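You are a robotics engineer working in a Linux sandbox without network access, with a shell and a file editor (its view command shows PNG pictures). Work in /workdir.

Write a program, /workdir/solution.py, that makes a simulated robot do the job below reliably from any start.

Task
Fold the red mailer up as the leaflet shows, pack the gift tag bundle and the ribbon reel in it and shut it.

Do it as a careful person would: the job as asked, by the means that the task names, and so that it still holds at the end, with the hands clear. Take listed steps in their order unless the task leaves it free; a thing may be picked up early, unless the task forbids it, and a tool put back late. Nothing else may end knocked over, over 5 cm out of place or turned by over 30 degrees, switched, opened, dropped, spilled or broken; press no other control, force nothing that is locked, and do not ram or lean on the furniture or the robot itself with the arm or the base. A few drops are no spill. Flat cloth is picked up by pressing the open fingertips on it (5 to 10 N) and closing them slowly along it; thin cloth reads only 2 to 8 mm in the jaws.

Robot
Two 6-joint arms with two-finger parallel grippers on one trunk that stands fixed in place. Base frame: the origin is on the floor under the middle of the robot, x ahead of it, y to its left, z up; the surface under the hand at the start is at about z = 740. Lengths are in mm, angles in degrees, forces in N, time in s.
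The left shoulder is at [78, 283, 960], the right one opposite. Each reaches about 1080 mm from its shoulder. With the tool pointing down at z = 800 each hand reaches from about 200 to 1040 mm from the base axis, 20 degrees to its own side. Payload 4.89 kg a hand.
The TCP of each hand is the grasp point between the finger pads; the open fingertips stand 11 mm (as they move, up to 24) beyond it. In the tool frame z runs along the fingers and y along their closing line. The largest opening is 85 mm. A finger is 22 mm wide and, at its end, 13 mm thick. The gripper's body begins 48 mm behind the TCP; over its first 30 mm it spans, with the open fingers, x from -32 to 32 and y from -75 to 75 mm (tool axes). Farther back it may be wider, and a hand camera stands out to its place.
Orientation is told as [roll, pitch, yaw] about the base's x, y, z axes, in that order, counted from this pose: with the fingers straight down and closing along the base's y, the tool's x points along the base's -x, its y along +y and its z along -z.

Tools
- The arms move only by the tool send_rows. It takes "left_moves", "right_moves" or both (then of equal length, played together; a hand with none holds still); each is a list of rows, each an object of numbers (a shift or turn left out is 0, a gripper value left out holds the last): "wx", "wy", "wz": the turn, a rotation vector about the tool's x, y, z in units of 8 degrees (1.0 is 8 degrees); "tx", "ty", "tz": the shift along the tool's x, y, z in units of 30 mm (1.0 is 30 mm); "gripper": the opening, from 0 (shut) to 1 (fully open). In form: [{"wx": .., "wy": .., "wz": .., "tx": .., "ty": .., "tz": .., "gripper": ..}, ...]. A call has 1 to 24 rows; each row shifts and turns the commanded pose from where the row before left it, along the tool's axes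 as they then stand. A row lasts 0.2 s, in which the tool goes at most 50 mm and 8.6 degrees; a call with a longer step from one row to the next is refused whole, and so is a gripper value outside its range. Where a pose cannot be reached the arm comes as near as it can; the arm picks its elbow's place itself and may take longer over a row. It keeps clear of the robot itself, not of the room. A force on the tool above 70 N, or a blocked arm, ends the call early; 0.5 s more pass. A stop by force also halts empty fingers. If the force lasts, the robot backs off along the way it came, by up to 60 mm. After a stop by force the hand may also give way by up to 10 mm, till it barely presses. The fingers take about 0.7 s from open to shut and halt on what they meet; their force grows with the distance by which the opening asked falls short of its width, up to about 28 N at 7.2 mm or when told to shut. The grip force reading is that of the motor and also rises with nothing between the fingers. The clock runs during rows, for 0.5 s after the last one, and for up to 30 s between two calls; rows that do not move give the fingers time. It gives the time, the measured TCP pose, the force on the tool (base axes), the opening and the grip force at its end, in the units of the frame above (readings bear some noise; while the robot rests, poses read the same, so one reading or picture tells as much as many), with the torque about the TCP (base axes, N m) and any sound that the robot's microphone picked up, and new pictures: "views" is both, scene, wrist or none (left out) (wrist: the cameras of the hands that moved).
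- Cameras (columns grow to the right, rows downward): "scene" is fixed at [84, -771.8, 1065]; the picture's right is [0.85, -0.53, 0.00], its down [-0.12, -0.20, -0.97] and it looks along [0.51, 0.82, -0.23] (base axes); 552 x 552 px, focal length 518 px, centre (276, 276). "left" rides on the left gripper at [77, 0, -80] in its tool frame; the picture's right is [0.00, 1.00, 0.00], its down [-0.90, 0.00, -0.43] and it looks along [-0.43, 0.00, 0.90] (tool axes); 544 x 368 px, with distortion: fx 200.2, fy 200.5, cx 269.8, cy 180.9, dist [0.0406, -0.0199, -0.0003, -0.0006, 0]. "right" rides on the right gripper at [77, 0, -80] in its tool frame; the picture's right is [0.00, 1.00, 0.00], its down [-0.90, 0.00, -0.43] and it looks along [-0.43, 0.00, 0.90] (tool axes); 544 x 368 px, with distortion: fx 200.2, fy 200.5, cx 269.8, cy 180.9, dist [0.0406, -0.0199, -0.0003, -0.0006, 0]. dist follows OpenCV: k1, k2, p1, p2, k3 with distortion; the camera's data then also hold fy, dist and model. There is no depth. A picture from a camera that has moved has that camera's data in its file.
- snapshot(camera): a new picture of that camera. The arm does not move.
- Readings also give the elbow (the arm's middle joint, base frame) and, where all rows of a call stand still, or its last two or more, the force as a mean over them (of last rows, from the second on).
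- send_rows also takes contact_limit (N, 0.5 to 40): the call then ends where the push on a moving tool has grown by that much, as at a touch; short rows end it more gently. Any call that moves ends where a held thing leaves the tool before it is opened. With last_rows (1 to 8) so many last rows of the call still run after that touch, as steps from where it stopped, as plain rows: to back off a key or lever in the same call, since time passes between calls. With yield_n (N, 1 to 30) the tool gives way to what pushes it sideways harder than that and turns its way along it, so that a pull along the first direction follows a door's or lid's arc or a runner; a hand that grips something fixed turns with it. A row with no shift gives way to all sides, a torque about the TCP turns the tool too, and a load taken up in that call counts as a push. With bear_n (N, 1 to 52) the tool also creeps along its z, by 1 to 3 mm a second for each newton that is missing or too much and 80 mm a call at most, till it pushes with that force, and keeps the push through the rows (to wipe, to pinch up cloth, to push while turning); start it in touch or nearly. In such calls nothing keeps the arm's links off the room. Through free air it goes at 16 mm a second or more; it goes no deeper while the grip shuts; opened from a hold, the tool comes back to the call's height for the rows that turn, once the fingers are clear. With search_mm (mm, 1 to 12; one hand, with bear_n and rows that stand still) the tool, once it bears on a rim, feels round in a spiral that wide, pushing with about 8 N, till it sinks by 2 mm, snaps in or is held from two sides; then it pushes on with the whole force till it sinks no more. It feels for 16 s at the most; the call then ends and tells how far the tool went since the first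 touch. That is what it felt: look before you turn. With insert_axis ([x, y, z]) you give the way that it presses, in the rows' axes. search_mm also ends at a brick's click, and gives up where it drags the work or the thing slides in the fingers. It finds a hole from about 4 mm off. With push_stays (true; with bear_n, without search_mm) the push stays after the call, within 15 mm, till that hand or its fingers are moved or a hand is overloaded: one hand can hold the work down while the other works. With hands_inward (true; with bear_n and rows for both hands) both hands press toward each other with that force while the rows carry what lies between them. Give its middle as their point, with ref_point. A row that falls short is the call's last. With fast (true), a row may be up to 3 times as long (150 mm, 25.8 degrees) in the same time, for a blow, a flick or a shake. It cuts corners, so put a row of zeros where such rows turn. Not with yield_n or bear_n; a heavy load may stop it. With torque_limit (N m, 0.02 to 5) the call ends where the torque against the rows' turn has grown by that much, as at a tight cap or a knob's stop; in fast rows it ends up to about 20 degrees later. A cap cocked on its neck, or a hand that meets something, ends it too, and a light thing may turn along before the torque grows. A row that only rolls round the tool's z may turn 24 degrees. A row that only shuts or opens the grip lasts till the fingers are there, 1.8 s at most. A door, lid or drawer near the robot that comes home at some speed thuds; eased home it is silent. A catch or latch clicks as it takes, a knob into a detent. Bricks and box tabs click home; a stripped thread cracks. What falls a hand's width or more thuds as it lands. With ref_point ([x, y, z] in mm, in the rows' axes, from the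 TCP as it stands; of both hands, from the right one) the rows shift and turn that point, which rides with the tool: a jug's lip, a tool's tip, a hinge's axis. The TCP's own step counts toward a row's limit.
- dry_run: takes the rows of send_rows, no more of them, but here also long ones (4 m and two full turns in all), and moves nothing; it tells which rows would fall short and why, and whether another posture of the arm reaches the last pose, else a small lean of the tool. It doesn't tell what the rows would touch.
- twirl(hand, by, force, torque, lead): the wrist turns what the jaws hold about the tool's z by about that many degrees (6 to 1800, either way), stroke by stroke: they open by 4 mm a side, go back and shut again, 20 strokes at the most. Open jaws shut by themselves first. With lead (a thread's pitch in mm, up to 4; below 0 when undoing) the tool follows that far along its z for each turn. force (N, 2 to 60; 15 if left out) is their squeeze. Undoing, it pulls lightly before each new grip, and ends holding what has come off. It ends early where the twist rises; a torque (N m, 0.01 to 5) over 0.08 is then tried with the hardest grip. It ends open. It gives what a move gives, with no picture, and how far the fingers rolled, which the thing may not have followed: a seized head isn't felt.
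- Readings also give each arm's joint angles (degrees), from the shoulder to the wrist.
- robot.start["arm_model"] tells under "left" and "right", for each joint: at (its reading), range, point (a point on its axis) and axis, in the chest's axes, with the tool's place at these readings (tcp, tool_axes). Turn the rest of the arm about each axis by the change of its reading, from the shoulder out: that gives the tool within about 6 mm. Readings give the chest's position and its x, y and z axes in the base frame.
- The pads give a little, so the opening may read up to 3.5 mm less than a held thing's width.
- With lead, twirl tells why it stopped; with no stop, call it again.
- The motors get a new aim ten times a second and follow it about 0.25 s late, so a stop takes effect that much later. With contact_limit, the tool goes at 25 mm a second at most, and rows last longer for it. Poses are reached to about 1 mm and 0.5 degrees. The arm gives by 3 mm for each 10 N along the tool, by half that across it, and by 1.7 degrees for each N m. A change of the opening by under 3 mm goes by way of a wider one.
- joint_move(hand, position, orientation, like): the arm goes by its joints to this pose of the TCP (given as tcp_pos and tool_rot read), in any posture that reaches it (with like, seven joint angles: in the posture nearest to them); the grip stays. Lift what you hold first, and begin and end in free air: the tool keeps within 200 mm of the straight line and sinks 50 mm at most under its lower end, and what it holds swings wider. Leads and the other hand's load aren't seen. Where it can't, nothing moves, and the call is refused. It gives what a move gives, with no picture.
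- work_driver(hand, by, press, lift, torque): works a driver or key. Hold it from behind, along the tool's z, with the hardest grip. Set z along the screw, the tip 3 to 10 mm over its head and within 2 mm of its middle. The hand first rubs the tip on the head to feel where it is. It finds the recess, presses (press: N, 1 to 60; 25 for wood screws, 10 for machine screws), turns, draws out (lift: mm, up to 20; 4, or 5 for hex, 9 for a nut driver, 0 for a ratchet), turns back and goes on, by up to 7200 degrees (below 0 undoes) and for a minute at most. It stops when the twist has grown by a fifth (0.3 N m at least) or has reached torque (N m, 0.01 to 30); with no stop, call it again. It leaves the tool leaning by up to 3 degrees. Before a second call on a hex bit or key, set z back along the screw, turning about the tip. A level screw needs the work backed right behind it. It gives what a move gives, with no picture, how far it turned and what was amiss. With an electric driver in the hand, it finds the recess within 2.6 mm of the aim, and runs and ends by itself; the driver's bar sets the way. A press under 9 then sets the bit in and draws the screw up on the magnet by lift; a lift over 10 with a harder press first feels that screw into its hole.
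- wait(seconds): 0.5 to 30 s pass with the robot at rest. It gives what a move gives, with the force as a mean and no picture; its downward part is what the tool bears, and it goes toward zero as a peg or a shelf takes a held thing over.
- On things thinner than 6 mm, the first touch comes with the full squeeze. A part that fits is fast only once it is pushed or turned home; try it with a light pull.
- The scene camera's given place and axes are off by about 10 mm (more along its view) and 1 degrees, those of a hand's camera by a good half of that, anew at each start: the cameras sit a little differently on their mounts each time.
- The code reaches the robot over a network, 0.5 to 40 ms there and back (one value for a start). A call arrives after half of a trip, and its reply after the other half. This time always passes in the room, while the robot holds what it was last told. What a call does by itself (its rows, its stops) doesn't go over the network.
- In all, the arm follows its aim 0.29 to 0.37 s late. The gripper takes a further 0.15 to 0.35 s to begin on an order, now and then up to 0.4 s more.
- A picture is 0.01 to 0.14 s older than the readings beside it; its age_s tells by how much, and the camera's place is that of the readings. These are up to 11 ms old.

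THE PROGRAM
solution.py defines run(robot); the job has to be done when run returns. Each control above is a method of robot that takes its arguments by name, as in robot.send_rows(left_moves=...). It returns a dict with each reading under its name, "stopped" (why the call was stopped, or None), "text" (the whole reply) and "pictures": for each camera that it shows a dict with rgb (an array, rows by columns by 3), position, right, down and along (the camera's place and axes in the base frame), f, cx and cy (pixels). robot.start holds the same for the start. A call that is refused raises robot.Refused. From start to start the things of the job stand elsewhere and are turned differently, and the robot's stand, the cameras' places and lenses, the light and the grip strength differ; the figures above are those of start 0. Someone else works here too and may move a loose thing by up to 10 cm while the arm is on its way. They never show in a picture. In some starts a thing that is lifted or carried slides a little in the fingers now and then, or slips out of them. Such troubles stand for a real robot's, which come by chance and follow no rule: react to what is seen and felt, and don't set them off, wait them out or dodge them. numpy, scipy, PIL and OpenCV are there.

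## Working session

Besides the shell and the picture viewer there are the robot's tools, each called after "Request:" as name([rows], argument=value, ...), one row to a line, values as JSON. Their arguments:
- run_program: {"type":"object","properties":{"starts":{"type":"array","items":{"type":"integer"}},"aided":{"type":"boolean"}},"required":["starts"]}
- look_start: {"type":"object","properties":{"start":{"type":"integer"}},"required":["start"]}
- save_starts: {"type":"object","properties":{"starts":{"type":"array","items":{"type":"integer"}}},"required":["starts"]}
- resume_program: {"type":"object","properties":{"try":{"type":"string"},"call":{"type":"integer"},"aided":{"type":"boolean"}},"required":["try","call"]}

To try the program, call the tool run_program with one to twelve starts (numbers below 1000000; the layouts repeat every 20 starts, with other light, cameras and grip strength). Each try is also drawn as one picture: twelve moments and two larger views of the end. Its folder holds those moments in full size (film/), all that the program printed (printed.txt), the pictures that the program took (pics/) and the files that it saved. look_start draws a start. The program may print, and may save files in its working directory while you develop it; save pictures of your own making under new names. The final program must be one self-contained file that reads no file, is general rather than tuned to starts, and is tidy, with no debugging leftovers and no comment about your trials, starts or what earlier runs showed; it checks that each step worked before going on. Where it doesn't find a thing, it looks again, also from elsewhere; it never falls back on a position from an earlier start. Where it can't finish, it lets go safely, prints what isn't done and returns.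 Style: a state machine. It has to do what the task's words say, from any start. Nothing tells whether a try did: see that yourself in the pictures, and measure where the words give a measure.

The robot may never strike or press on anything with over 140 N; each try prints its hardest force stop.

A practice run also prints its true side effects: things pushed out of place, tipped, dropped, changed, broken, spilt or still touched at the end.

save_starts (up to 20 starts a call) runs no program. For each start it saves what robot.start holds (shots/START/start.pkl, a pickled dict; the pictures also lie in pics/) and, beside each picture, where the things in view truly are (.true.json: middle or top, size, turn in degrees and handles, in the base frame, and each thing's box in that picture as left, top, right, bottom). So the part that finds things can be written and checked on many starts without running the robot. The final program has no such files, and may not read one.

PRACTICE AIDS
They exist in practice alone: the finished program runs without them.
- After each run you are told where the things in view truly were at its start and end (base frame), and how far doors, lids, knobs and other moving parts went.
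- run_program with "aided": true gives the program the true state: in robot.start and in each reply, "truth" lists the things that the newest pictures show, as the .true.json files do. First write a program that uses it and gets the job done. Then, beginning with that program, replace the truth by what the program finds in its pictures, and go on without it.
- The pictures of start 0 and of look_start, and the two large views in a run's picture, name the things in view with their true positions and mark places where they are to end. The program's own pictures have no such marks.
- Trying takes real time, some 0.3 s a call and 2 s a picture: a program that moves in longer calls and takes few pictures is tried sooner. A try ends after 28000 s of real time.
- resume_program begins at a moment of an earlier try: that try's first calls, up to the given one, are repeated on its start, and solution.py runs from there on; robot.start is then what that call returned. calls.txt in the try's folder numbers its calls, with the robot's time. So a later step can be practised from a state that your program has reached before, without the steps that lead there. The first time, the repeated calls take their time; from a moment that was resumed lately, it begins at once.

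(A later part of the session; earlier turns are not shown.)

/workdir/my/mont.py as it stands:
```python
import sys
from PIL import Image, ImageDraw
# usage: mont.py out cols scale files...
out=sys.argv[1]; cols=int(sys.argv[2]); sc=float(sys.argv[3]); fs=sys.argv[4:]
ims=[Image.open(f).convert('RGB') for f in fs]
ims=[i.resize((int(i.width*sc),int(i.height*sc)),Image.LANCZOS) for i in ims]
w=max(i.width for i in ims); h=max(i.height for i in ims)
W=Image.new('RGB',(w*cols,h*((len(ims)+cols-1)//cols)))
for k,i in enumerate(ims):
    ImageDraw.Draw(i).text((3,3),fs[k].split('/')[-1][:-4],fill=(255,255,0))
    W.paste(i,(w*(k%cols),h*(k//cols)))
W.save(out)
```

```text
truly, parts that move: red mailer tuck flap turns from 90 (shut) to 0 (open) degrees: -0 at the start, -0 to -0 on the way, -0 at the end; red mailer right lid wing turns from 90 (shut) to 0 (open) degrees: 0 at the start, 0 to 0 on the way, 0 at the end; red mailer lid turns from 90 (shut) to 0 (open) degrees: -0 at the start, -0 to -0 on the way, -0 at the end; red mailer left front ear turns from 90 (shut) to 0 (open) degrees: -0 at the start, -0 to -0 on the way, -0 at the end; red mailer right back ear turns from 90 (shut) to 0 (open) degrees: 0 at the start, 0 to 0 on the way, 0 at the end; red mailer left lid wing turns from 90 (shut) to 0 (open) degrees: 0 at the start, 0 to 0 on the way, 0 at the end; red mailer back wall turns from 90 (shut) to 0 (open) degrees: -0 at the start, -0 to -0 on the way, -0 at the end; red mailer front wall turns from 90 (shut) to 0 (open) degrees: 0 at the start, 0 to 0 on the way, 0 at the end
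[ 539.5 -125.3  740. ] -148.10728290162282 1571 {'left': array([-0.6,  0.4, -2.5, -0.1,  0.1, -0.1]), 'right': array([-5.7, -1.1, -3.1, -0.5, -0.2,  0.2])}

start 23: the program ran to its end; ended at 12 s after 9 calls; force stops 0; side effects: none; picture: runs/012_start23/film.png
truly, at the start (base frame, mm): red mailer middle [682.0, -59.0, 741.0], turned -132.0 degrees; gift tag bundle middle [642.0, 183.0, 748.0], turned -122.0 degrees; red mailer inside top [685.0, -61.0, 742.0], turned -132.0 degrees; ribbon reel middle [649.0, -303.0, 749.0], turned -177.0 degrees; red mailer right lid wing middle [738.0, -235.0, 741.0], turned to 0.0 degrees (shut 90.0, open 0.0); red mailer left front ear middle [692.0, 68.0, 741.0], turned to -0.0 degrees (shut 90.0, open 0.0); red mailer front wall middle [624.0, -6.0, 741.0], turned to 0.0 degrees (shut 90.0, open 0.0); red mailer right back ear middle [673.0, -186.0, 741.0], turned to 0.0 degrees (shut 90.0, open 0.0); red mailer right inner wall middle [568.0, -185.0, 741.0], turned to -0.0 degrees (shut 90.0, open 0.0); red mailer right wall top middle [588.0, -163.0, 741.0], turned to -0.0 degrees (shut 90.0, open 0.0); red mailer left outer wall middle [756.0, 23.0, 741.0], turned to -0.0 degrees (shut 90.0, open 0.0); red mailer left wall top middle [776.0, 45.0, 741.0], turned to -0.0 degrees (shut 90.0, open 0.0); red mailer left inner wall middle [797.0, 68.0, 741.0], turned to -0.0 degrees (shut 90.0, open 0.0); red mailer tuck flap middle [855.0, -215.0, 741.0], turned to -0.0 degrees (shut 90.0, open 0.0); red mailer right outer wall middle [609.0, -140.0, 741.0], turned to -0.0 degrees (shut 90.0, open 0.0); red mailer lid middle [800.0, -165.0, 741.0], turned to -0.0 degrees (shut 90.0, open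 0.0)
truly, at the end (base frame, mm): red mailer middle [682.0, -59.0, 741.0], turned -132.0 degrees; gift tag bundle middle [642.0, 183.0, 748.0], turned -122.0 degrees; red mailer inside top [685.0, -61.0, 742.0], turned -132.0 degrees; ribbon reel middle [649.0, -303.0, 749.0], turned -177.0 degrees; red mailer right back ear middle [673.0, -186.0, 741.0], turned to 0.0 degrees (shut 90.0, open 0.0); red mailer left front ear middle [692.0, 68.0, 741.0], turned to -0.0 degrees (shut 90.0, open 0.0); red mailer right lid wing middle [738.0, -235.0, 741.0], turned to 0.0 degrees (shut 90.0, open 0.0); red mailer left outer wall middle [756.0, 23.0, 741.0], turned to -0.0 degrees (shut 90.0, open 0.0); red mailer left wall top middle [776.0, 45.0, 741.0], turned to -0.0 degrees (shut 90.0, open 0.0); red mailer front wall middle [624.0, -6.0, 741.0], turned to 0.0 degrees (shut 90.0, open 0.0); red mailer back wall middle [741.0, -112.0, 741.0], turned to -0.0 degrees (shut 90.0, open 0.0); red mailer lid middle [800.0, -165.0, 741.0], turned to -0.0 degrees (shut 90.0, open 0.0); red mailer left inner wall middle [797.0, 68.0, 741.0], turned to -0.0 degrees (shut 90.0, open 0.0); red mailer right outer wall middle [609.0, -140.0, 741.0], turned to -0.0 degrees (shut 90.0, open 0.0); red mailer right wall top middle [588.0, -163.0, 741.0], turned to -0.0 degrees (shut 90.0, open 0.0); red mailer left back ear middle [808.0, -36.0, 741.0], turned to 0.0 degrees (shut 90.0, open 0.0)
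truly, parts that move: red mailer right lid wing turns from 90 (shut) to 0 (open) degrees: 0 at the start, 0 to 0 on the way, 0 at the end; red mailer left front ear turns from 90 (shut) to 0 (open) degrees: -0 at the start, -0 to -0 on the way, -0 at the end; red mailer front wall turns from 90 (shut) to 0 (open) degrees: 0 at the start, 0 to 0 on the way, 0 at the end; red mailer right back ear turns from 90 (shut) to 0 (open) degrees: 0 at the start, 0 to 0 on the way, 0 at the end; red mailer right inner wall turns from 90 (shut) to 0 (open) degrees: -0 at the start, -0 to -0 on the way, -0 at the end; red mailer right wall top turns from 90 (shut) to 0 (open) degrees: -0 at the start, -0 to -0 on the way, -0 at the end; red mailer left outer wall turns from 90 (shut) to 0 (open) degrees: -0 at the start, -0 to -0 on the way, -0 at the end; red mailer left wall top turns from 90 (shut) to 0 (open) degrees: -0 at the start, -0 to -0 on the way, -0 at the end
[682.2 -57.7 740. ] -132.12357511435812 1740 {'left': array([ 5.6, -2.9, -7.2, -0.3,  0.2, -0.3]), 'right': array([-5.1, -4.4,  9.2, -0.1, -0.1,  0.2])}

start 24: the program ran to its end; ended at 11 s after 9 calls; force stops 0; side effects: none; picture: runs/012_start24/film.png
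truly, at the start (base frame, mm): red mailer middle [585.0, 80.0, 741.0], turned -175.0 degrees; gift tag bundle middle [512.0, 331.0, 748.0], turned 113.0 degrees; red mailer inside top [585.0, 76.0, 742.0], turned -175.0 degrees; ribbon reel middle [665.0, -334.0, 749.0], turned -73.0 degrees; red mailer front wall middle [578.0, 159.0, 741.0], turned to 0.0 degrees (shut 90.0, open 0.0); red mailer left front ear middle [678.0, 167.0, 741.0], turned to -0.0 degrees (shut 90.0, open 0.0); red mailer right front ear middle [478.0, 149.0, 741.0], turned to -0.0 degrees (shut 90.0, open 0.0); red mailer right lid wing middle [506.0, -86.0, 741.0], turned to 0.0 degrees (shut 90.0, open 0.0); red mailer tuck flap middle [606.0, -152.0, 741.0], turned to -0.0 degrees (shut 90.0, open 0.0); red mailer lid middle [599.0, -77.0, 741.0], turned to -0.0 degrees (shut 90.0, open 0.0); red mailer right back ear middle [491.0, -6.0, 741.0], turned to 0.0 degrees (shut 90.0, open 0.0); red mailer back wall middle [592.0, 1.0, 741.0], turned to -0.0 degrees (shut 90.0, open 0.0); red mailer left lid wing middle [692.0, -70.0, 741.0], turned to 0.0 degrees (shut 90.0, open 0.0); red mailer left outer wall middle [694.0, 90.0, 741.0], turned to -0.0 degrees (shut 90.0, open 0.0); red mailer right outer wall middle [476.0, 71.0, 741.0], turned to -0.0 degrees (shut 90.0, open 0.0); red mailer left wall top middle [724.0, 93.0, 741.0], turned to -0.0 degrees (shut 90.0, open 0.0)
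truly, at the end (base frame, mm): red mailer middle [585.0, 80.0, 741.0], turned -175.0 degrees; gift tag bundle middle [512.0, 331.0, 748.0], turned 113.0 degrees; red mailer inside top [585.0, 76.0, 742.0], turned -175.0 degrees; ribbon reel middle [665.0, -334.0, 749.0], turned -73.0 degrees; red mailer front wall middle [578.0, 159.0, 741.0], turned to 0.0 degrees (shut 90.0, open 0.0); red mailer lid middle [599.0, -77.0, 741.0], turned to -0.0 degrees (shut 90.0, open 0.0); red mailer right lid wing middle [506.0, -86.0, 741.0], turned to 0.0 degrees (shut 90.0, open 0.0); red mailer back wall middle [592.0, 1.0, 741.0], turned to -0.0 degrees (shut 90.0, open 0.0); red mailer tuck flap middle [606.0, -152.0, 741.0], turned to -0.0 degrees (shut 90.0, open 0.0); red mailer right front ear middle [478.0, 149.0, 741.0], turned to -0.0 degrees (shut 90.0, open 0.0); red mailer right back ear middle [491.0, -6.0, 741.0], turned to 0.0 degrees (shut 90.0, open 0.0); red mailer left front ear middle [678.0, 167.0, 741.0], turned to -0.0 degrees (shut 90.0, open 0.0); red mailer right outer wall middle [476.0, 71.0, 741.0], turned to -0.0 degrees (shut 90.0, open 0.0); red mailer left lid wing middle [692.0, -70.0, 741.0], turned to 0.0 degrees (shut 90.0, open 0.0); red mailer left outer wall middle [694.0, 90.0, 741.0], turned to -0.0 degrees (shut 90.0, open 0.0); red mailer right wall top middle [445.0, 68.0, 741.0], turned to -0.0 degrees (shut 90.0, open 0.0)
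truly, parts that move: red mailer front wall turns from 90 (shut) to 0 (open) degrees: 0 at the start, 0 to 0 on the way, 0 at the end; red mailer left front ear turns from 90 (shut) to 0 (open) degrees: -0 at the start, -0 to -0 on the way, -0 at the end; red mailer right front ear turns from 90 (shut) to 0 (open) degrees: -0 at the start, -0 to -0 on the way, -0 at the end; red mailer right lid wing turns from 90 (shut) to 0 (open) degrees: 0 at the start, 0 to 0 on the way, 0 at the end; red mailer tuck flap turns from 90 (shut) to 0 (open) degrees: -0 at the start, -0 to -0 on the way, -0 at the end; red mailer lid turns from 90 (shut) to 0 (open) degrees: -0 at the start, -0 to -0 on the way, -0 at the end; red mailer right back ear turns from 90 (shut) to 0 (open) degrees: 0 at the start, 0 to 0 on the way, 0 at the end; red mailer back wall turns from 90 (shut) to 0 (open) degrees: -0 at the start, -0 to -0 on the way, -0 at the end
[584.8  80.6 740. ] -174.9388908294179 1748 {'left': array([-4.2,  0.9,  4.2, -0.2, -0.2, -0.3]), 'right': array([ 4.3, -3.4,  2. , -0.3, -0.2,  0.1])}

start 25: the program ran to its end; ended at 12 s after 9 calls; force stops 0; side effects: none; picture: runs/012_start25/film.png
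truly, at the start (base frame, mm): red mailer middle [516.0, -97.0, 741.0], turned -88.0 degrees; gift tag bundle middle [454.0, 215.0, 748.0], turned -24.0 degrees; red mailer inside top [520.0, -96.0, 742.0], turned -88.0 degrees; ribbon reel middle [391.0, -356.0, 749.0], turned 78.0 degrees; red mailer left inner wall middle [509.0, 74.0, 741.0], turned to 0.3 degrees (shut 90.0, open 0.0); red mailer left wall top middle [510.0, 44.0, 741.0], turned to 0.2 degrees (shut 90.0, open 0.0); red mailer left outer wall middle [511.0, 13.0, 742.0], turned to -0.7 degrees (shut 90.0, open 0.0); red mailer left back ear middle [589.0, 7.0, 742.0], turned to -0.0 degrees (shut 90.0, open 0.0); red mailer right inner wall middle [522.0, -267.0, 741.0], turned to 0.0 degrees (shut 90.0, open 0.0); red mailer left front ear middle [434.0, 1.0, 742.0], turned to -0.0 degrees (shut 90.0, open 0.0); red mailer right wall top middle [521.0, -237.0, 741.0], turned to 0.0 degrees (shut 90.0, open 0.0); red mailer left lid wing middle [671.0, 3.0, 742.0], turned to -0.0 degrees (shut 90.0, open 0.0); red mailer right outer wall middle [520.0, -206.0, 741.0], turned to 0.3 degrees (shut 90.0, open 0.0); red mailer right back ear middle [597.0, -194.0, 741.0], turned to 0.4 degrees (shut 90.0, open 0.0); red mailer right front ear middle [442.0, -200.0, 741.0], turned to 0.4 degrees (shut 90.0, open 0.0); red mailer right lid wing middle [678.0, -184.0, 741.0], turned to -0.0 degrees (shut 90.0, open 0.0)
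truly, at the end (base frame, mm): red mailer middle [521.0, -95.0, 741.0], turned -88.0 degrees; gift tag bundle middle [454.0, 215.0, 748.0], turned -24.0 degrees; red mailer inside top [525.0, -95.0, 742.0], turned -88.0 degrees; ribbon reel middle [391.0, -356.0, 749.0], turned 78.0 degrees; red mailer right outer wall middle [525.0, -204.0, 741.0], turned to 0.3 degrees (shut 90.0, open 0.0); red mailer left outer wall middle [518.0, 15.0, 741.0], turned to -0.7 degrees (shut 90.0, open 0.0); red mailer right wall top middle [526.0, -235.0, 741.0], turned to 0.1 degrees (shut 90.0, open 0.0); red mailer left wall top middle [517.0, 46.0, 741.0], turned to 0.2 degrees (shut 90.0, open 0.0); red mailer left back ear middle [596.0, 9.0, 742.0], turned to -0.0 degrees (shut 90.0, open 0.0); red mailer right back ear middle [603.0, -193.0, 741.0], turned to 0.4 degrees (shut 90.0, open 0.0); red mailer right inner wall middle [527.0, -265.0, 741.0], turned to 0.1 degrees (shut 90.0, open 0.0); red mailer left inner wall middle [516.0, 76.0, 741.0], turned to 0.3 degrees (shut 90.0, open 0.0); red mailer right front ear middle [447.0, -198.0, 741.0], turned to 0.4 degrees (shut 90.0, open 0.0); red mailer left front ear middle [440.0, 3.0, 742.0], turned to -0.0 degrees (shut 90.0, open 0.0); red mailer back wall middle [601.0, -92.0, 741.0], turned to -0.0 degrees (shut 90.0, open 0.0); red mailer left lid wing middle [677.0, 4.0, 743.0], turned to -0.0 degrees (shut 90.0, open 0.0)
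truly, parts that move: red mailer left inner wall turns from 90 (shut) to 0 (open) degrees: 0.3 at the start, 0.3 to 0.3 on the way, 0.3 at the end; red mailer left wall top turns from 90 (shut) to 0 (open) degrees: 0.2 at the start, 0.2 to 0.2 on the way, 0.2 at the end; red mailer left outer wall turns from 90 (shut) to 0 (open) degrees: -0.7 at the start, -0.7 to -0.6 on the way, -0.7 at the end; red mailer left back ear turns from 90 (shut) to 0 (open) degrees: -0 at the start, -0 to -0 on the way, -0 at the end; red mailer right inner wall turns from 90 (shut) to 0 (open) degrees: 0 at the start, 0 to 0.1 on the way, 0.1 at the end; red mailer left front ear turns from 90 (shut) to 0 (open) degrees: -0 at the start, -0 to -0 on the way, -0 at the end; red mailer right wall top turns from 90 (shut) to 0 (open) degrees: 0 at the start, 0 to 0.1 on the way, 0.1 at the end; red mailer left lid wing turns from 90 (shut) to 0 (open) degrees: -0 at the start, -0 to -0 on the way, -0 at the end
[521.4 -95.3 740. ] -87.37224186263829 1544 {'left': array([-4.4, -0.1,  1.6, -0. ,  0.4, -0.8]), 'right': array([ 5.7,  0.2, -2.2, -0.5,  0.5, -0.1])}

start 26: the program ran to its end; ended at 12 s after 9 calls; force stops 0; side effects: none; picture: runs/012_start26/film.png
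truly, at the start (base frame, mm): red mailer middle [631.0, 94.0, 741.0], turned 0.0 degrees; gift tag bundle middle [537.0, 461.0, 748.0], turned -159.0 degrees; red mailer inside top [631.0, 98.0, 742.0], turned 0.0 degrees; ribbon reel middle [756.0, -186.0, 749.0], turned -9.0 degrees; red mailer left front ear middle [531.0, 16.0, 741.0], turned to -0.0 degrees (shut 90.0, open 0.0); red mailer front wall middle [631.0, 15.0, 741.0], turned to 0.0 degrees (shut 90.0, open 0.0); red mailer left outer wall middle [521.0, 93.0, 741.0], turned to -0.0 degrees (shut 90.0, open 0.0); red mailer left wall top middle [491.0, 93.0, 741.0], turned to -0.0 degrees (shut 90.0, open 0.0); red mailer left inner wall middle [461.0, 93.0, 741.0], turned to -0.0 degrees (shut 90.0, open 0.0); red mailer tuck flap middle [630.0, 327.0, 741.0], turned to -0.0 degrees (shut 90.0, open 0.0); red mailer right front ear middle [732.0, 16.0, 741.0], turned to -0.0 degrees (shut 90.0, open 0.0); red mailer left lid wing middle [537.0, 252.0, 741.0], turned to 0.0 degrees (shut 90.0, open 0.0); red mailer lid middle [630.0, 252.0, 741.0], turned to -0.0 degrees (shut 90.0, open 0.0); red mailer left back ear middle [530.0, 171.0, 741.0], turned to 0.0 degrees (shut 90.0, open 0.0); red mailer right outer wall middle [740.0, 94.0, 741.0], turned to -0.0 degrees (shut 90.0, open 0.0); red mailer back wall middle [631.0, 173.0, 741.0], turned to -0.0 degrees (shut 90.0, open 0.0)
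truly, at the end (base frame, mm): red mailer middle [631.0, 94.0, 741.0], turned 0.0 degrees; gift tag bundle middle [537.0, 461.0, 748.0], turned -159.0 degrees; red mailer inside top [631.0, 98.0, 742.0], turned 0.0 degrees; ribbon reel middle [756.0, -186.0, 749.0], turned -9.0 degrees; red mailer lid middle [630.0, 252.0, 741.0], turned to -0.0 degrees (shut 90.0, open 0.0); red mailer front wall middle [631.0, 15.0, 741.0], turned to 0.0 degrees (shut 90.0, open 0.0); red mailer tuck flap middle [630.0, 327.0, 741.0], turned to -0.0 degrees (shut 90.0, open 0.0); red mailer left lid wing middle [537.0, 252.0, 741.0], turned to 0.0 degrees (shut 90.0, open 0.0); red mailer back wall middle [631.0, 173.0, 741.0], turned to -0.0 degrees (shut 90.0, open 0.0); red mailer left front ear middle [531.0, 16.0, 741.0], turned to -0.0 degrees (shut 90.0, open 0.0); red mailer left outer wall middle [521.0, 93.0, 741.0], turned to -0.0 degrees (shut 90.0, open 0.0); red mailer right lid wing middle [724.0, 253.0, 741.0], turned to 0.0 degrees (shut 90.0, open 0.0); red mailer left back ear middle [530.0, 171.0, 741.0], turned to 0.0 degrees (shut 90.0, open 0.0); red mailer right front ear middle [732.0, 16.0, 741.0], turned to -0.0 degrees (shut 90.0, open 0.0); red mailer left wall top middle [491.0, 93.0, 741.0], turned to -0.0 degrees (shut 90.0, open 0.0); red mailer right outer wall middle [740.0, 94.0, 741.0], turned to -0.0 degrees (shut 90.0, open 0.0)
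truly, parts that move: red mailer left front ear turns from 90 (shut) to 0 (open) degrees: -0 at the start, -0 to -0 on the way, -0 at the end; red mailer front wall turns from 90 (shut) to 0 (open) degrees: 0 at the start, 0 to 0 on the way, 0 at the end; red mailer left outer wall turns from 90 (shut) to 0 (open) degrees: -0 at the start, -0 to -0 on the way, -0 at the end; red mailer left wall top turns from 90 (shut) to 0 (open) degrees: -0 at the start, -0 to -0 on the way, -0 at the end; red mailer left inner wall turns from 90 (shut) to 0 (open) degrees: -0 at the start, -0 to -0 on the way, -0 at the end; red mailer tuck flap turns from 90 (shut) to 0 (open) degrees: -0 at the start, -0 to -0 on the way, -0 at the end; red mailer right front ear turns from 90 (shut) to 0 (open) degrees: -0 at the start, -0 to -0 on the way, -0 at the end; red mailer left lid wing turns from 90 (shut) to 0 (open) degrees: 0 at the start, 0 to 0 on the way, 0 at the end
[630.8  93.6 740. ] -0.009587266733781305 1661 {'left': array([-3.4,  1.6, -7.4,  0.3,  0. ,  0.5]), 'right': array([-3.5,  0.4,  3.6,  0.5,  0.4,  0.6])}

start 27: the program ran to its end; ended at 10 s after 9 calls; force stops 0; side effects: none; picture: runs/012_start27/film.png
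truly, at the start (base frame, mm): red mailer middle [718.0, 35.0, 741.0], turned -174.0 degrees; gift tag bundle middle [708.0, 229.0, 748.0], turned -11.0 degrees; red mailer inside top [718.0, 31.0, 742.0], turned -174.0 degrees; ribbon reel middle [673.0, -324.0, 749.0], turned -169.0 degrees; red mailer right lid wing middle [643.0, -133.0, 741.0], turned to 0.0 degrees (shut 90.0, open 0.0); red mailer tuck flap middle [744.0, -197.0, 741.0], turned to -0.0 degrees (shut 90.0, open 0.0); red mailer lid middle [735.0, -122.0, 741.0], turned to -0.0 degrees (shut 90.0, open 0.0); red mailer right back ear middle [627.0, -54.0, 741.0], turned to 0.0 degrees (shut 90.0, open 0.0); red mailer right front ear middle [609.0, 101.0, 741.0], turned to -0.0 degrees (shut 90.0, open 0.0); red mailer front wall middle [709.0, 114.0, 741.0], turned to 0.0 degrees (shut 90.0, open 0.0); red mailer back wall middle [727.0, -44.0, 741.0], turned to -0.0 degrees (shut 90.0, open 0.0); red mailer left front ear middle [809.0, 124.0, 741.0], turned to -0.0 degrees (shut 90.0, open 0.0); red mailer left lid wing middle [829.0, -113.0, 741.0], turned to 0.0 degrees (shut 90.0, open 0.0); red mailer right inner wall middle [549.0, 16.0, 741.0], turned to -0.0 degrees (shut 90.0, open 0.0); red mailer right wall top middle [578.0, 19.0, 741.0], turned to -0.0 degrees (shut 90.0, open 0.0); red mailer right outer wall middle [609.0, 23.0, 741.0], turned to -0.0 degrees (shut 90.0, open 0.0)
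truly, at the end (base frame, mm): red mailer middle [718.0, 35.0, 741.0], turned -174.0 degrees; gift tag bundle middle [708.0, 229.0, 748.0], turned -11.0 degrees; red mailer inside top [718.0, 31.0, 742.0], turned -174.0 degrees; ribbon reel middle [673.0, -324.0, 749.0], turned -169.0 degrees; red mailer front wall middle [709.0, 114.0, 741.0], turned to 0.0 degrees (shut 90.0, open 0.0); red mailer lid middle [735.0, -122.0, 741.0], turned to -0.0 degrees (shut 90.0, open 0.0); red mailer right lid wing middle [643.0, -133.0, 741.0], turned to 0.0 degrees (shut 90.0, open 0.0); red mailer back wall middle [727.0, -44.0, 741.0], turned to -0.0 degrees (shut 90.0, open 0.0); red mailer tuck flap middle [744.0, -197.0, 741.0], turned to -0.0 degrees (shut 90.0, open 0.0); red mailer right front ear middle [609.0, 101.0, 741.0], turned to -0.0 degrees (shut 90.0, open 0.0); red mailer right back ear middle [627.0, -54.0, 741.0], turned to 0.0 degrees (shut 90.0, open 0.0); red mailer left front ear middle [809.0, 124.0, 741.0], turned to -0.0 degrees (shut 90.0, open 0.0); red mailer right outer wall middle [609.0, 23.0, 741.0], turned to -0.0 degrees (shut 90.0, open 0.0); red mailer left lid wing middle [829.0, -113.0, 741.0], turned to 0.0 degrees (shut 90.0, open 0.0); red mailer left outer wall middle [827.0, 47.0, 741.0], turned to -0.0 degrees (shut 90.0, open 0.0); red mailer right wall top middle [578.0, 19.0, 741.0], turned to -0.0 degrees (shut 90.0, open 0.0)
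truly, parts that move: red mailer right lid wing turns from 90 (shut) to 0 (open) degrees: 0 at the start, 0 to 0 on the way, 0 at the end; red mailer tuck flap turns from 90 (shut) to 0 (open) degrees: -0 at the start, -0 to -0 on the way, -0 at the end; red mailer lid turns from 90 (shut) to 0 (open) degrees: -0 at the start, -0 to -0 on the way, -0 at the end; red mailer right back ear turns from 90 (shut) to 0 (open) degrees: 0 at the start, 0 to 0 on the way, 0 at the end; red mailer right front ear turns from 90 (shut) to 0 (open) degrees: -0 at the start, -0 to -0 on the way, -0 at the end; red mailer front wall turns from 90 (shut) to 0 (open) degrees: 0 at the start, 0 to 0 on the way, 0 at the end; red mailer back wall turns from 90 (shut) to 0 (open) degrees: -0 at the start, -0 to -0 on the way, -0 at the end; red mailer left front ear turns from 90 (shut) to 0 (open) degrees: -0 at the start, -0 to -0 on the way, -0 at the end
[718.   35.4 740. ] -173.4284481491033 1726 {'left': array([ 0.6,  3.2,  0.6, -0. , -0.4, -0.6]), 'right': array([-2.4,  0.4,  2.3,  0.4, -0.1, -0.2])}

start 28: the program ran to its end; ended at 11 s after 9 calls; force stops 0; side effects: none; picture: runs/012_start28/film.png
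truly, at the start (base frame, mm): red mailer middle [459.0, -51.0, 741.0], turned -72.0 degrees; gift tag bundle middle [400.0, 186.0, 748.0], turned -179.0 degrees; red mailer inside top [463.0, -49.0, 742.0], turned -72.0 degrees; ribbon reel middle [448.0, -265.0, 749.0], turned 156.0 degrees; red mailer right inner wall middle [511.0, -213.0, 741.0], turned to -0.0 degrees (shut 90.0, open 0.0); red mailer left lid wing middle [582.0, 87.0, 741.0], turned to 0.0 degrees (shut 90.0, open 0.0); red mailer right wall top middle [502.0, -184.0, 741.0], turned to -0.0 degrees (shut 90.0, open 0.0); backing card middle [654.0, -690.0, 796.0], turned -90.0 degrees; red mailer left back ear middle [503.0, 69.0, 741.0], turned to 0.0 degrees (shut 90.0, open 0.0); mountain card middle [606.0, -690.0, 796.0], turned -90.0 degrees; red mailer right back ear middle [564.0, -123.0, 741.0], turned to 0.0 degrees (shut 90.0, open 0.0); red mailer tuck flap middle [681.0, 20.0, 741.0], turned to -0.0 degrees (shut 90.0, open 0.0); red mailer right outer wall middle [493.0, -155.0, 741.0], turned to -0.0 degrees (shut 90.0, open 0.0); snow card middle [558.0, -690.0, 796.0], turned -90.0 degrees; red mailer right lid wing middle [639.0, -92.0, 741.0], turned to 0.0 degrees (shut 90.0, open 0.0); red mailer lid middle [610.0, -3.0, 741.0], turned to -0.0 degrees (shut 90.0, open 0.0)
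truly, at the end (base frame, mm): red mailer middle [459.0, -51.0, 741.0], turned -72.0 degrees; gift tag bundle middle [400.0, 186.0, 748.0], turned -179.0 degrees; red mailer inside top [463.0, -49.0, 742.0], turned -72.0 degrees; ribbon reel middle [448.0, -265.0, 749.0], turned 156.0 degrees; red mailer left back ear middle [503.0, 69.0, 741.0], turned to 0.0 degrees (shut 90.0, open 0.0); red mailer right outer wall middle [493.0, -155.0, 741.0], turned to -0.0 degrees (shut 90.0, open 0.0); red mailer right wall top middle [502.0, -184.0, 741.0], turned to -0.0 degrees (shut 90.0, open 0.0); red mailer left outer wall middle [426.0, 54.0, 741.0], turned to -0.0 degrees (shut 90.0, open 0.0); red mailer right inner wall middle [511.0, -213.0, 741.0], turned to -0.0 degrees (shut 90.0, open 0.0); red mailer left wall top middle [417.0, 83.0, 741.0], turned to -0.0 degrees (shut 90.0, open 0.0); red mailer right front ear middle [416.0, -170.0, 741.0], turned to -0.0 degrees (shut 90.0, open 0.0); red mailer right back ear middle [564.0, -123.0, 741.0], turned to 0.0 degrees (shut 90.0, open 0.0); red mailer left inner wall middle [408.0, 112.0, 741.0], turned to -0.0 degrees (shut 90.0, open 0.0); red mailer left lid wing middle [582.0, 87.0, 741.0], turned to 0.0 degrees (shut 90.0, open 0.0); red mailer back wall middle [535.0, -26.0, 741.0], turned to -0.0 degrees (shut 90.0, open 0.0); red mailer front wall middle [384.0, -75.0, 741.0], turned to 0.0 degrees (shut 90.0, open 0.0)
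truly, parts that move: red mailer right inner wall turns from 90 (shut) to 0 (open) degrees: -0 at the start, -0 to -0 on the way, -0 at the end; red mailer left lid wing turns from 90 (shut) to 0 (open) degrees: 0 at the start, 0 to 0 on the way, 0 at the end; red mailer right wall top turns from 90 (shut) to 0 (open) degrees: -0 at the start, -0 to -0 on the way, -0 at the end; red mailer left back ear turns from 90 (shut) to 0 (open) degrees: 0 at the start, 0 to 0 on the way, 0 at the end; red mailer right back ear turns from 90 (shut) to 0 (open) degrees: 0 at the start, 0 to 0 on the way, 0 at the end; red mailer tuck flap turns from 90 (shut) to 0 (open) degrees: -0 at the start, -0 to -0 on the way, -0 at the end; red mailer right outer wall turns from 90 (shut) to 0 (open) degrees: -0 at the start, -0 to -0 on the way, -0 at the end; red mailer right lid wing turns from 90 (shut) to 0 (open) degrees: 0 at the start, 0 to 0 on the way, 0 at the end
[460.  -51.4 740. ] -71.90086566964864 1836 {'left': array([ 1.5, -0.2,  0. ,  0.5,  0.7, -0.3]), 'right': array([-6.1,  2.9, -1.1,  0.6,  0.2, -0.3])}

start 29: the program crashed; ended at 2 s after 3 calls; force stops 0; side effects: none; picture: runs/012_start29/film.png
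truly, at the start (base frame, mm): red mailer middle [620.0, 6.0, 741.0], turned -116.0 degrees; gift tag bundle middle [777.0, 259.0, 748.0], turned -160.0 degrees; red mailer inside top [623.0, 4.0, 742.0], turned -116.0 degrees; ribbon reel middle [649.0, -264.0, 749.0], turned -115.0 degrees; red mailer left inner wall middle [694.0, 159.0, 741.0], turned to -0.0 degrees (shut 90.0, open 0.0); red mailer left wall top middle [681.0, 132.0, 741.0], turned to -0.0 degrees (shut 90.0, open 0.0); red mailer left front ear middle [593.0, 130.0, 741.0], turned to -0.0 degrees (shut 90.0, open 0.0); red mailer right inner wall middle [546.0, -148.0, 741.0], turned to -0.0 degrees (shut 90.0, open 0.0); red mailer left outer wall middle [667.0, 104.0, 741.0], turned to -0.0 degrees (shut 90.0, open 0.0); red mailer right wall top middle [559.0, -121.0, 741.0], turned to -0.0 degrees (shut 90.0, open 0.0); red mailer right outer wall middle [572.0, -93.0, 741.0], turned to -0.0 degrees (shut 90.0, open 0.0); red mailer right back ear middle [646.0, -119.0, 741.0], turned to 0.0 degrees (shut 90.0, open 0.0); red mailer right front ear middle [506.0, -51.0, 741.0], turned to -0.0 degrees (shut 90.0, open 0.0); red mailer left back ear middle [734.0, 63.0, 741.0], turned to 0.0 degrees (shut 90.0, open 0.0); red mailer front wall middle [548.0, 40.0, 741.0], turned to 0.0 degrees (shut 90.0, open 0.0); red mailer right lid wing middle [722.0, -148.0, 741.0], turned to 0.0 degrees (shut 90.0, open 0.0)
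truly, at the end (base frame, mm): red mailer middle [620.0, 6.0, 741.0], turned -116.0 degrees; gift tag bundle middle [777.0, 259.0, 748.0], turned -160.0 degrees; red mailer inside top [623.0, 4.0, 742.0], turned -116.0 degrees; ribbon reel middle [649.0, -264.0, 749.0], turned -115.0 degrees; red mailer right inner wall middle [546.0, -148.0, 741.0], turned to -0.0 degrees (shut 90.0, open 0.0); red mailer right wall top middle [559.0, -121.0, 741.0], turned to -0.0 degrees (shut 90.0, open 0.0); red mailer left front ear middle [593.0, 130.0, 741.0], turned to -0.0 degrees (shut 90.0, open 0.0); red mailer right outer wall middle [572.0, -93.0, 741.0], turned to -0.0 degrees (shut 90.0, open 0.0); red mailer right back ear middle [646.0, -119.0, 741.0], turned to 0.0 degrees (shut 90.0, open 0.0); red mailer left wall top middle [681.0, 132.0, 741.0], turned to -0.0 degrees (shut 90.0, open 0.0); red mailer left inner wall middle [694.0, 159.0, 741.0], turned to -0.0 degrees (shut 90.0, open 0.0); red mailer left outer wall middle [667.0, 104.0, 741.0], turned to -0.0 degrees (shut 90.0, open 0.0); red mailer right front ear middle [506.0, -51.0, 741.0], turned to -0.0 degrees (shut 90.0, open 0.0); red mailer front wall middle [548.0, 40.0, 741.0], turned to 0.0 degrees (shut 90.0, open 0.0); red mailer right lid wing middle [722.0, -148.0, 741.0], turned to 0.0 degrees (shut 90.0, open 0.0); red mailer back wall middle [691.0, -29.0, 741.0], turned to -0.0 degrees (shut 90.0, open 0.0)
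truly, parts that move: red mailer left inner wall turns from 90 (shut) to 0 (open) degrees: -0 at the start, -0 to -0 on the way, -0 at the end; red mailer left wall top turns from 90 (shut) to 0 (open) degrees: -0 at the start, -0 to -0 on the way, -0 at the end; red mailer left front ear turns from 90 (shut) to 0 (open) degrees: -0 at the start, -0 to -0 on the way, -0 at the end; red mailer right inner wall turns from 90 (shut) to 0 (open) degrees: -0 at the start, -0 to -0 on the way, -0 at the end; red mailer left outer wall turns from 90 (shut) to 0 (open) degrees: -0 at the start, -0 to -0 on the way, -0 at the end; red mailer right wall top turns from 90 (shut) to 0 (open) degrees: -0 at the start, -0 to -0 on the way, -0 at the end; red mailer right outer wall turns from 90 (shut) to 0 (open) degrees: -0 at the start, -0 to -0 on the way, -0 at the end; red mailer right back ear turns from 90 (shut) to 0 (open) degrees: 0 at the start, 0 to 0 on the way, 0 at the end
Traceback (most recent call last):
  File "solution.py", line 479, in run
    Job(robot).survey()
    ~~~~~~~~~~~~~~~~~^^
  File "solution.py", line 468, in survey
    frame = bench(*self.mailer.to_world((0, 50, 0))[:2])
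                   ^^^^^^^^^^^^^^^^^^^^
AttributeError: 'NoneType' object has no attribute 'to_world'
```

```bash
cd /workdir; ls runs/012_start20/pics | grep png | tr '\n' ' '; python3 my/mont.py my/a.png 4 0.75 $(for s in 20 21 22 23 24 25 26 27 28 29; do ls runs/012_start$s/pics/*t.png | sed -n 3,4p; done)
```

```text
000_left.png 000_right.png 000_scene.png 002_left.png 003_right.png 006_left.png 007_right.png 009_left.png 010_right.png 
```

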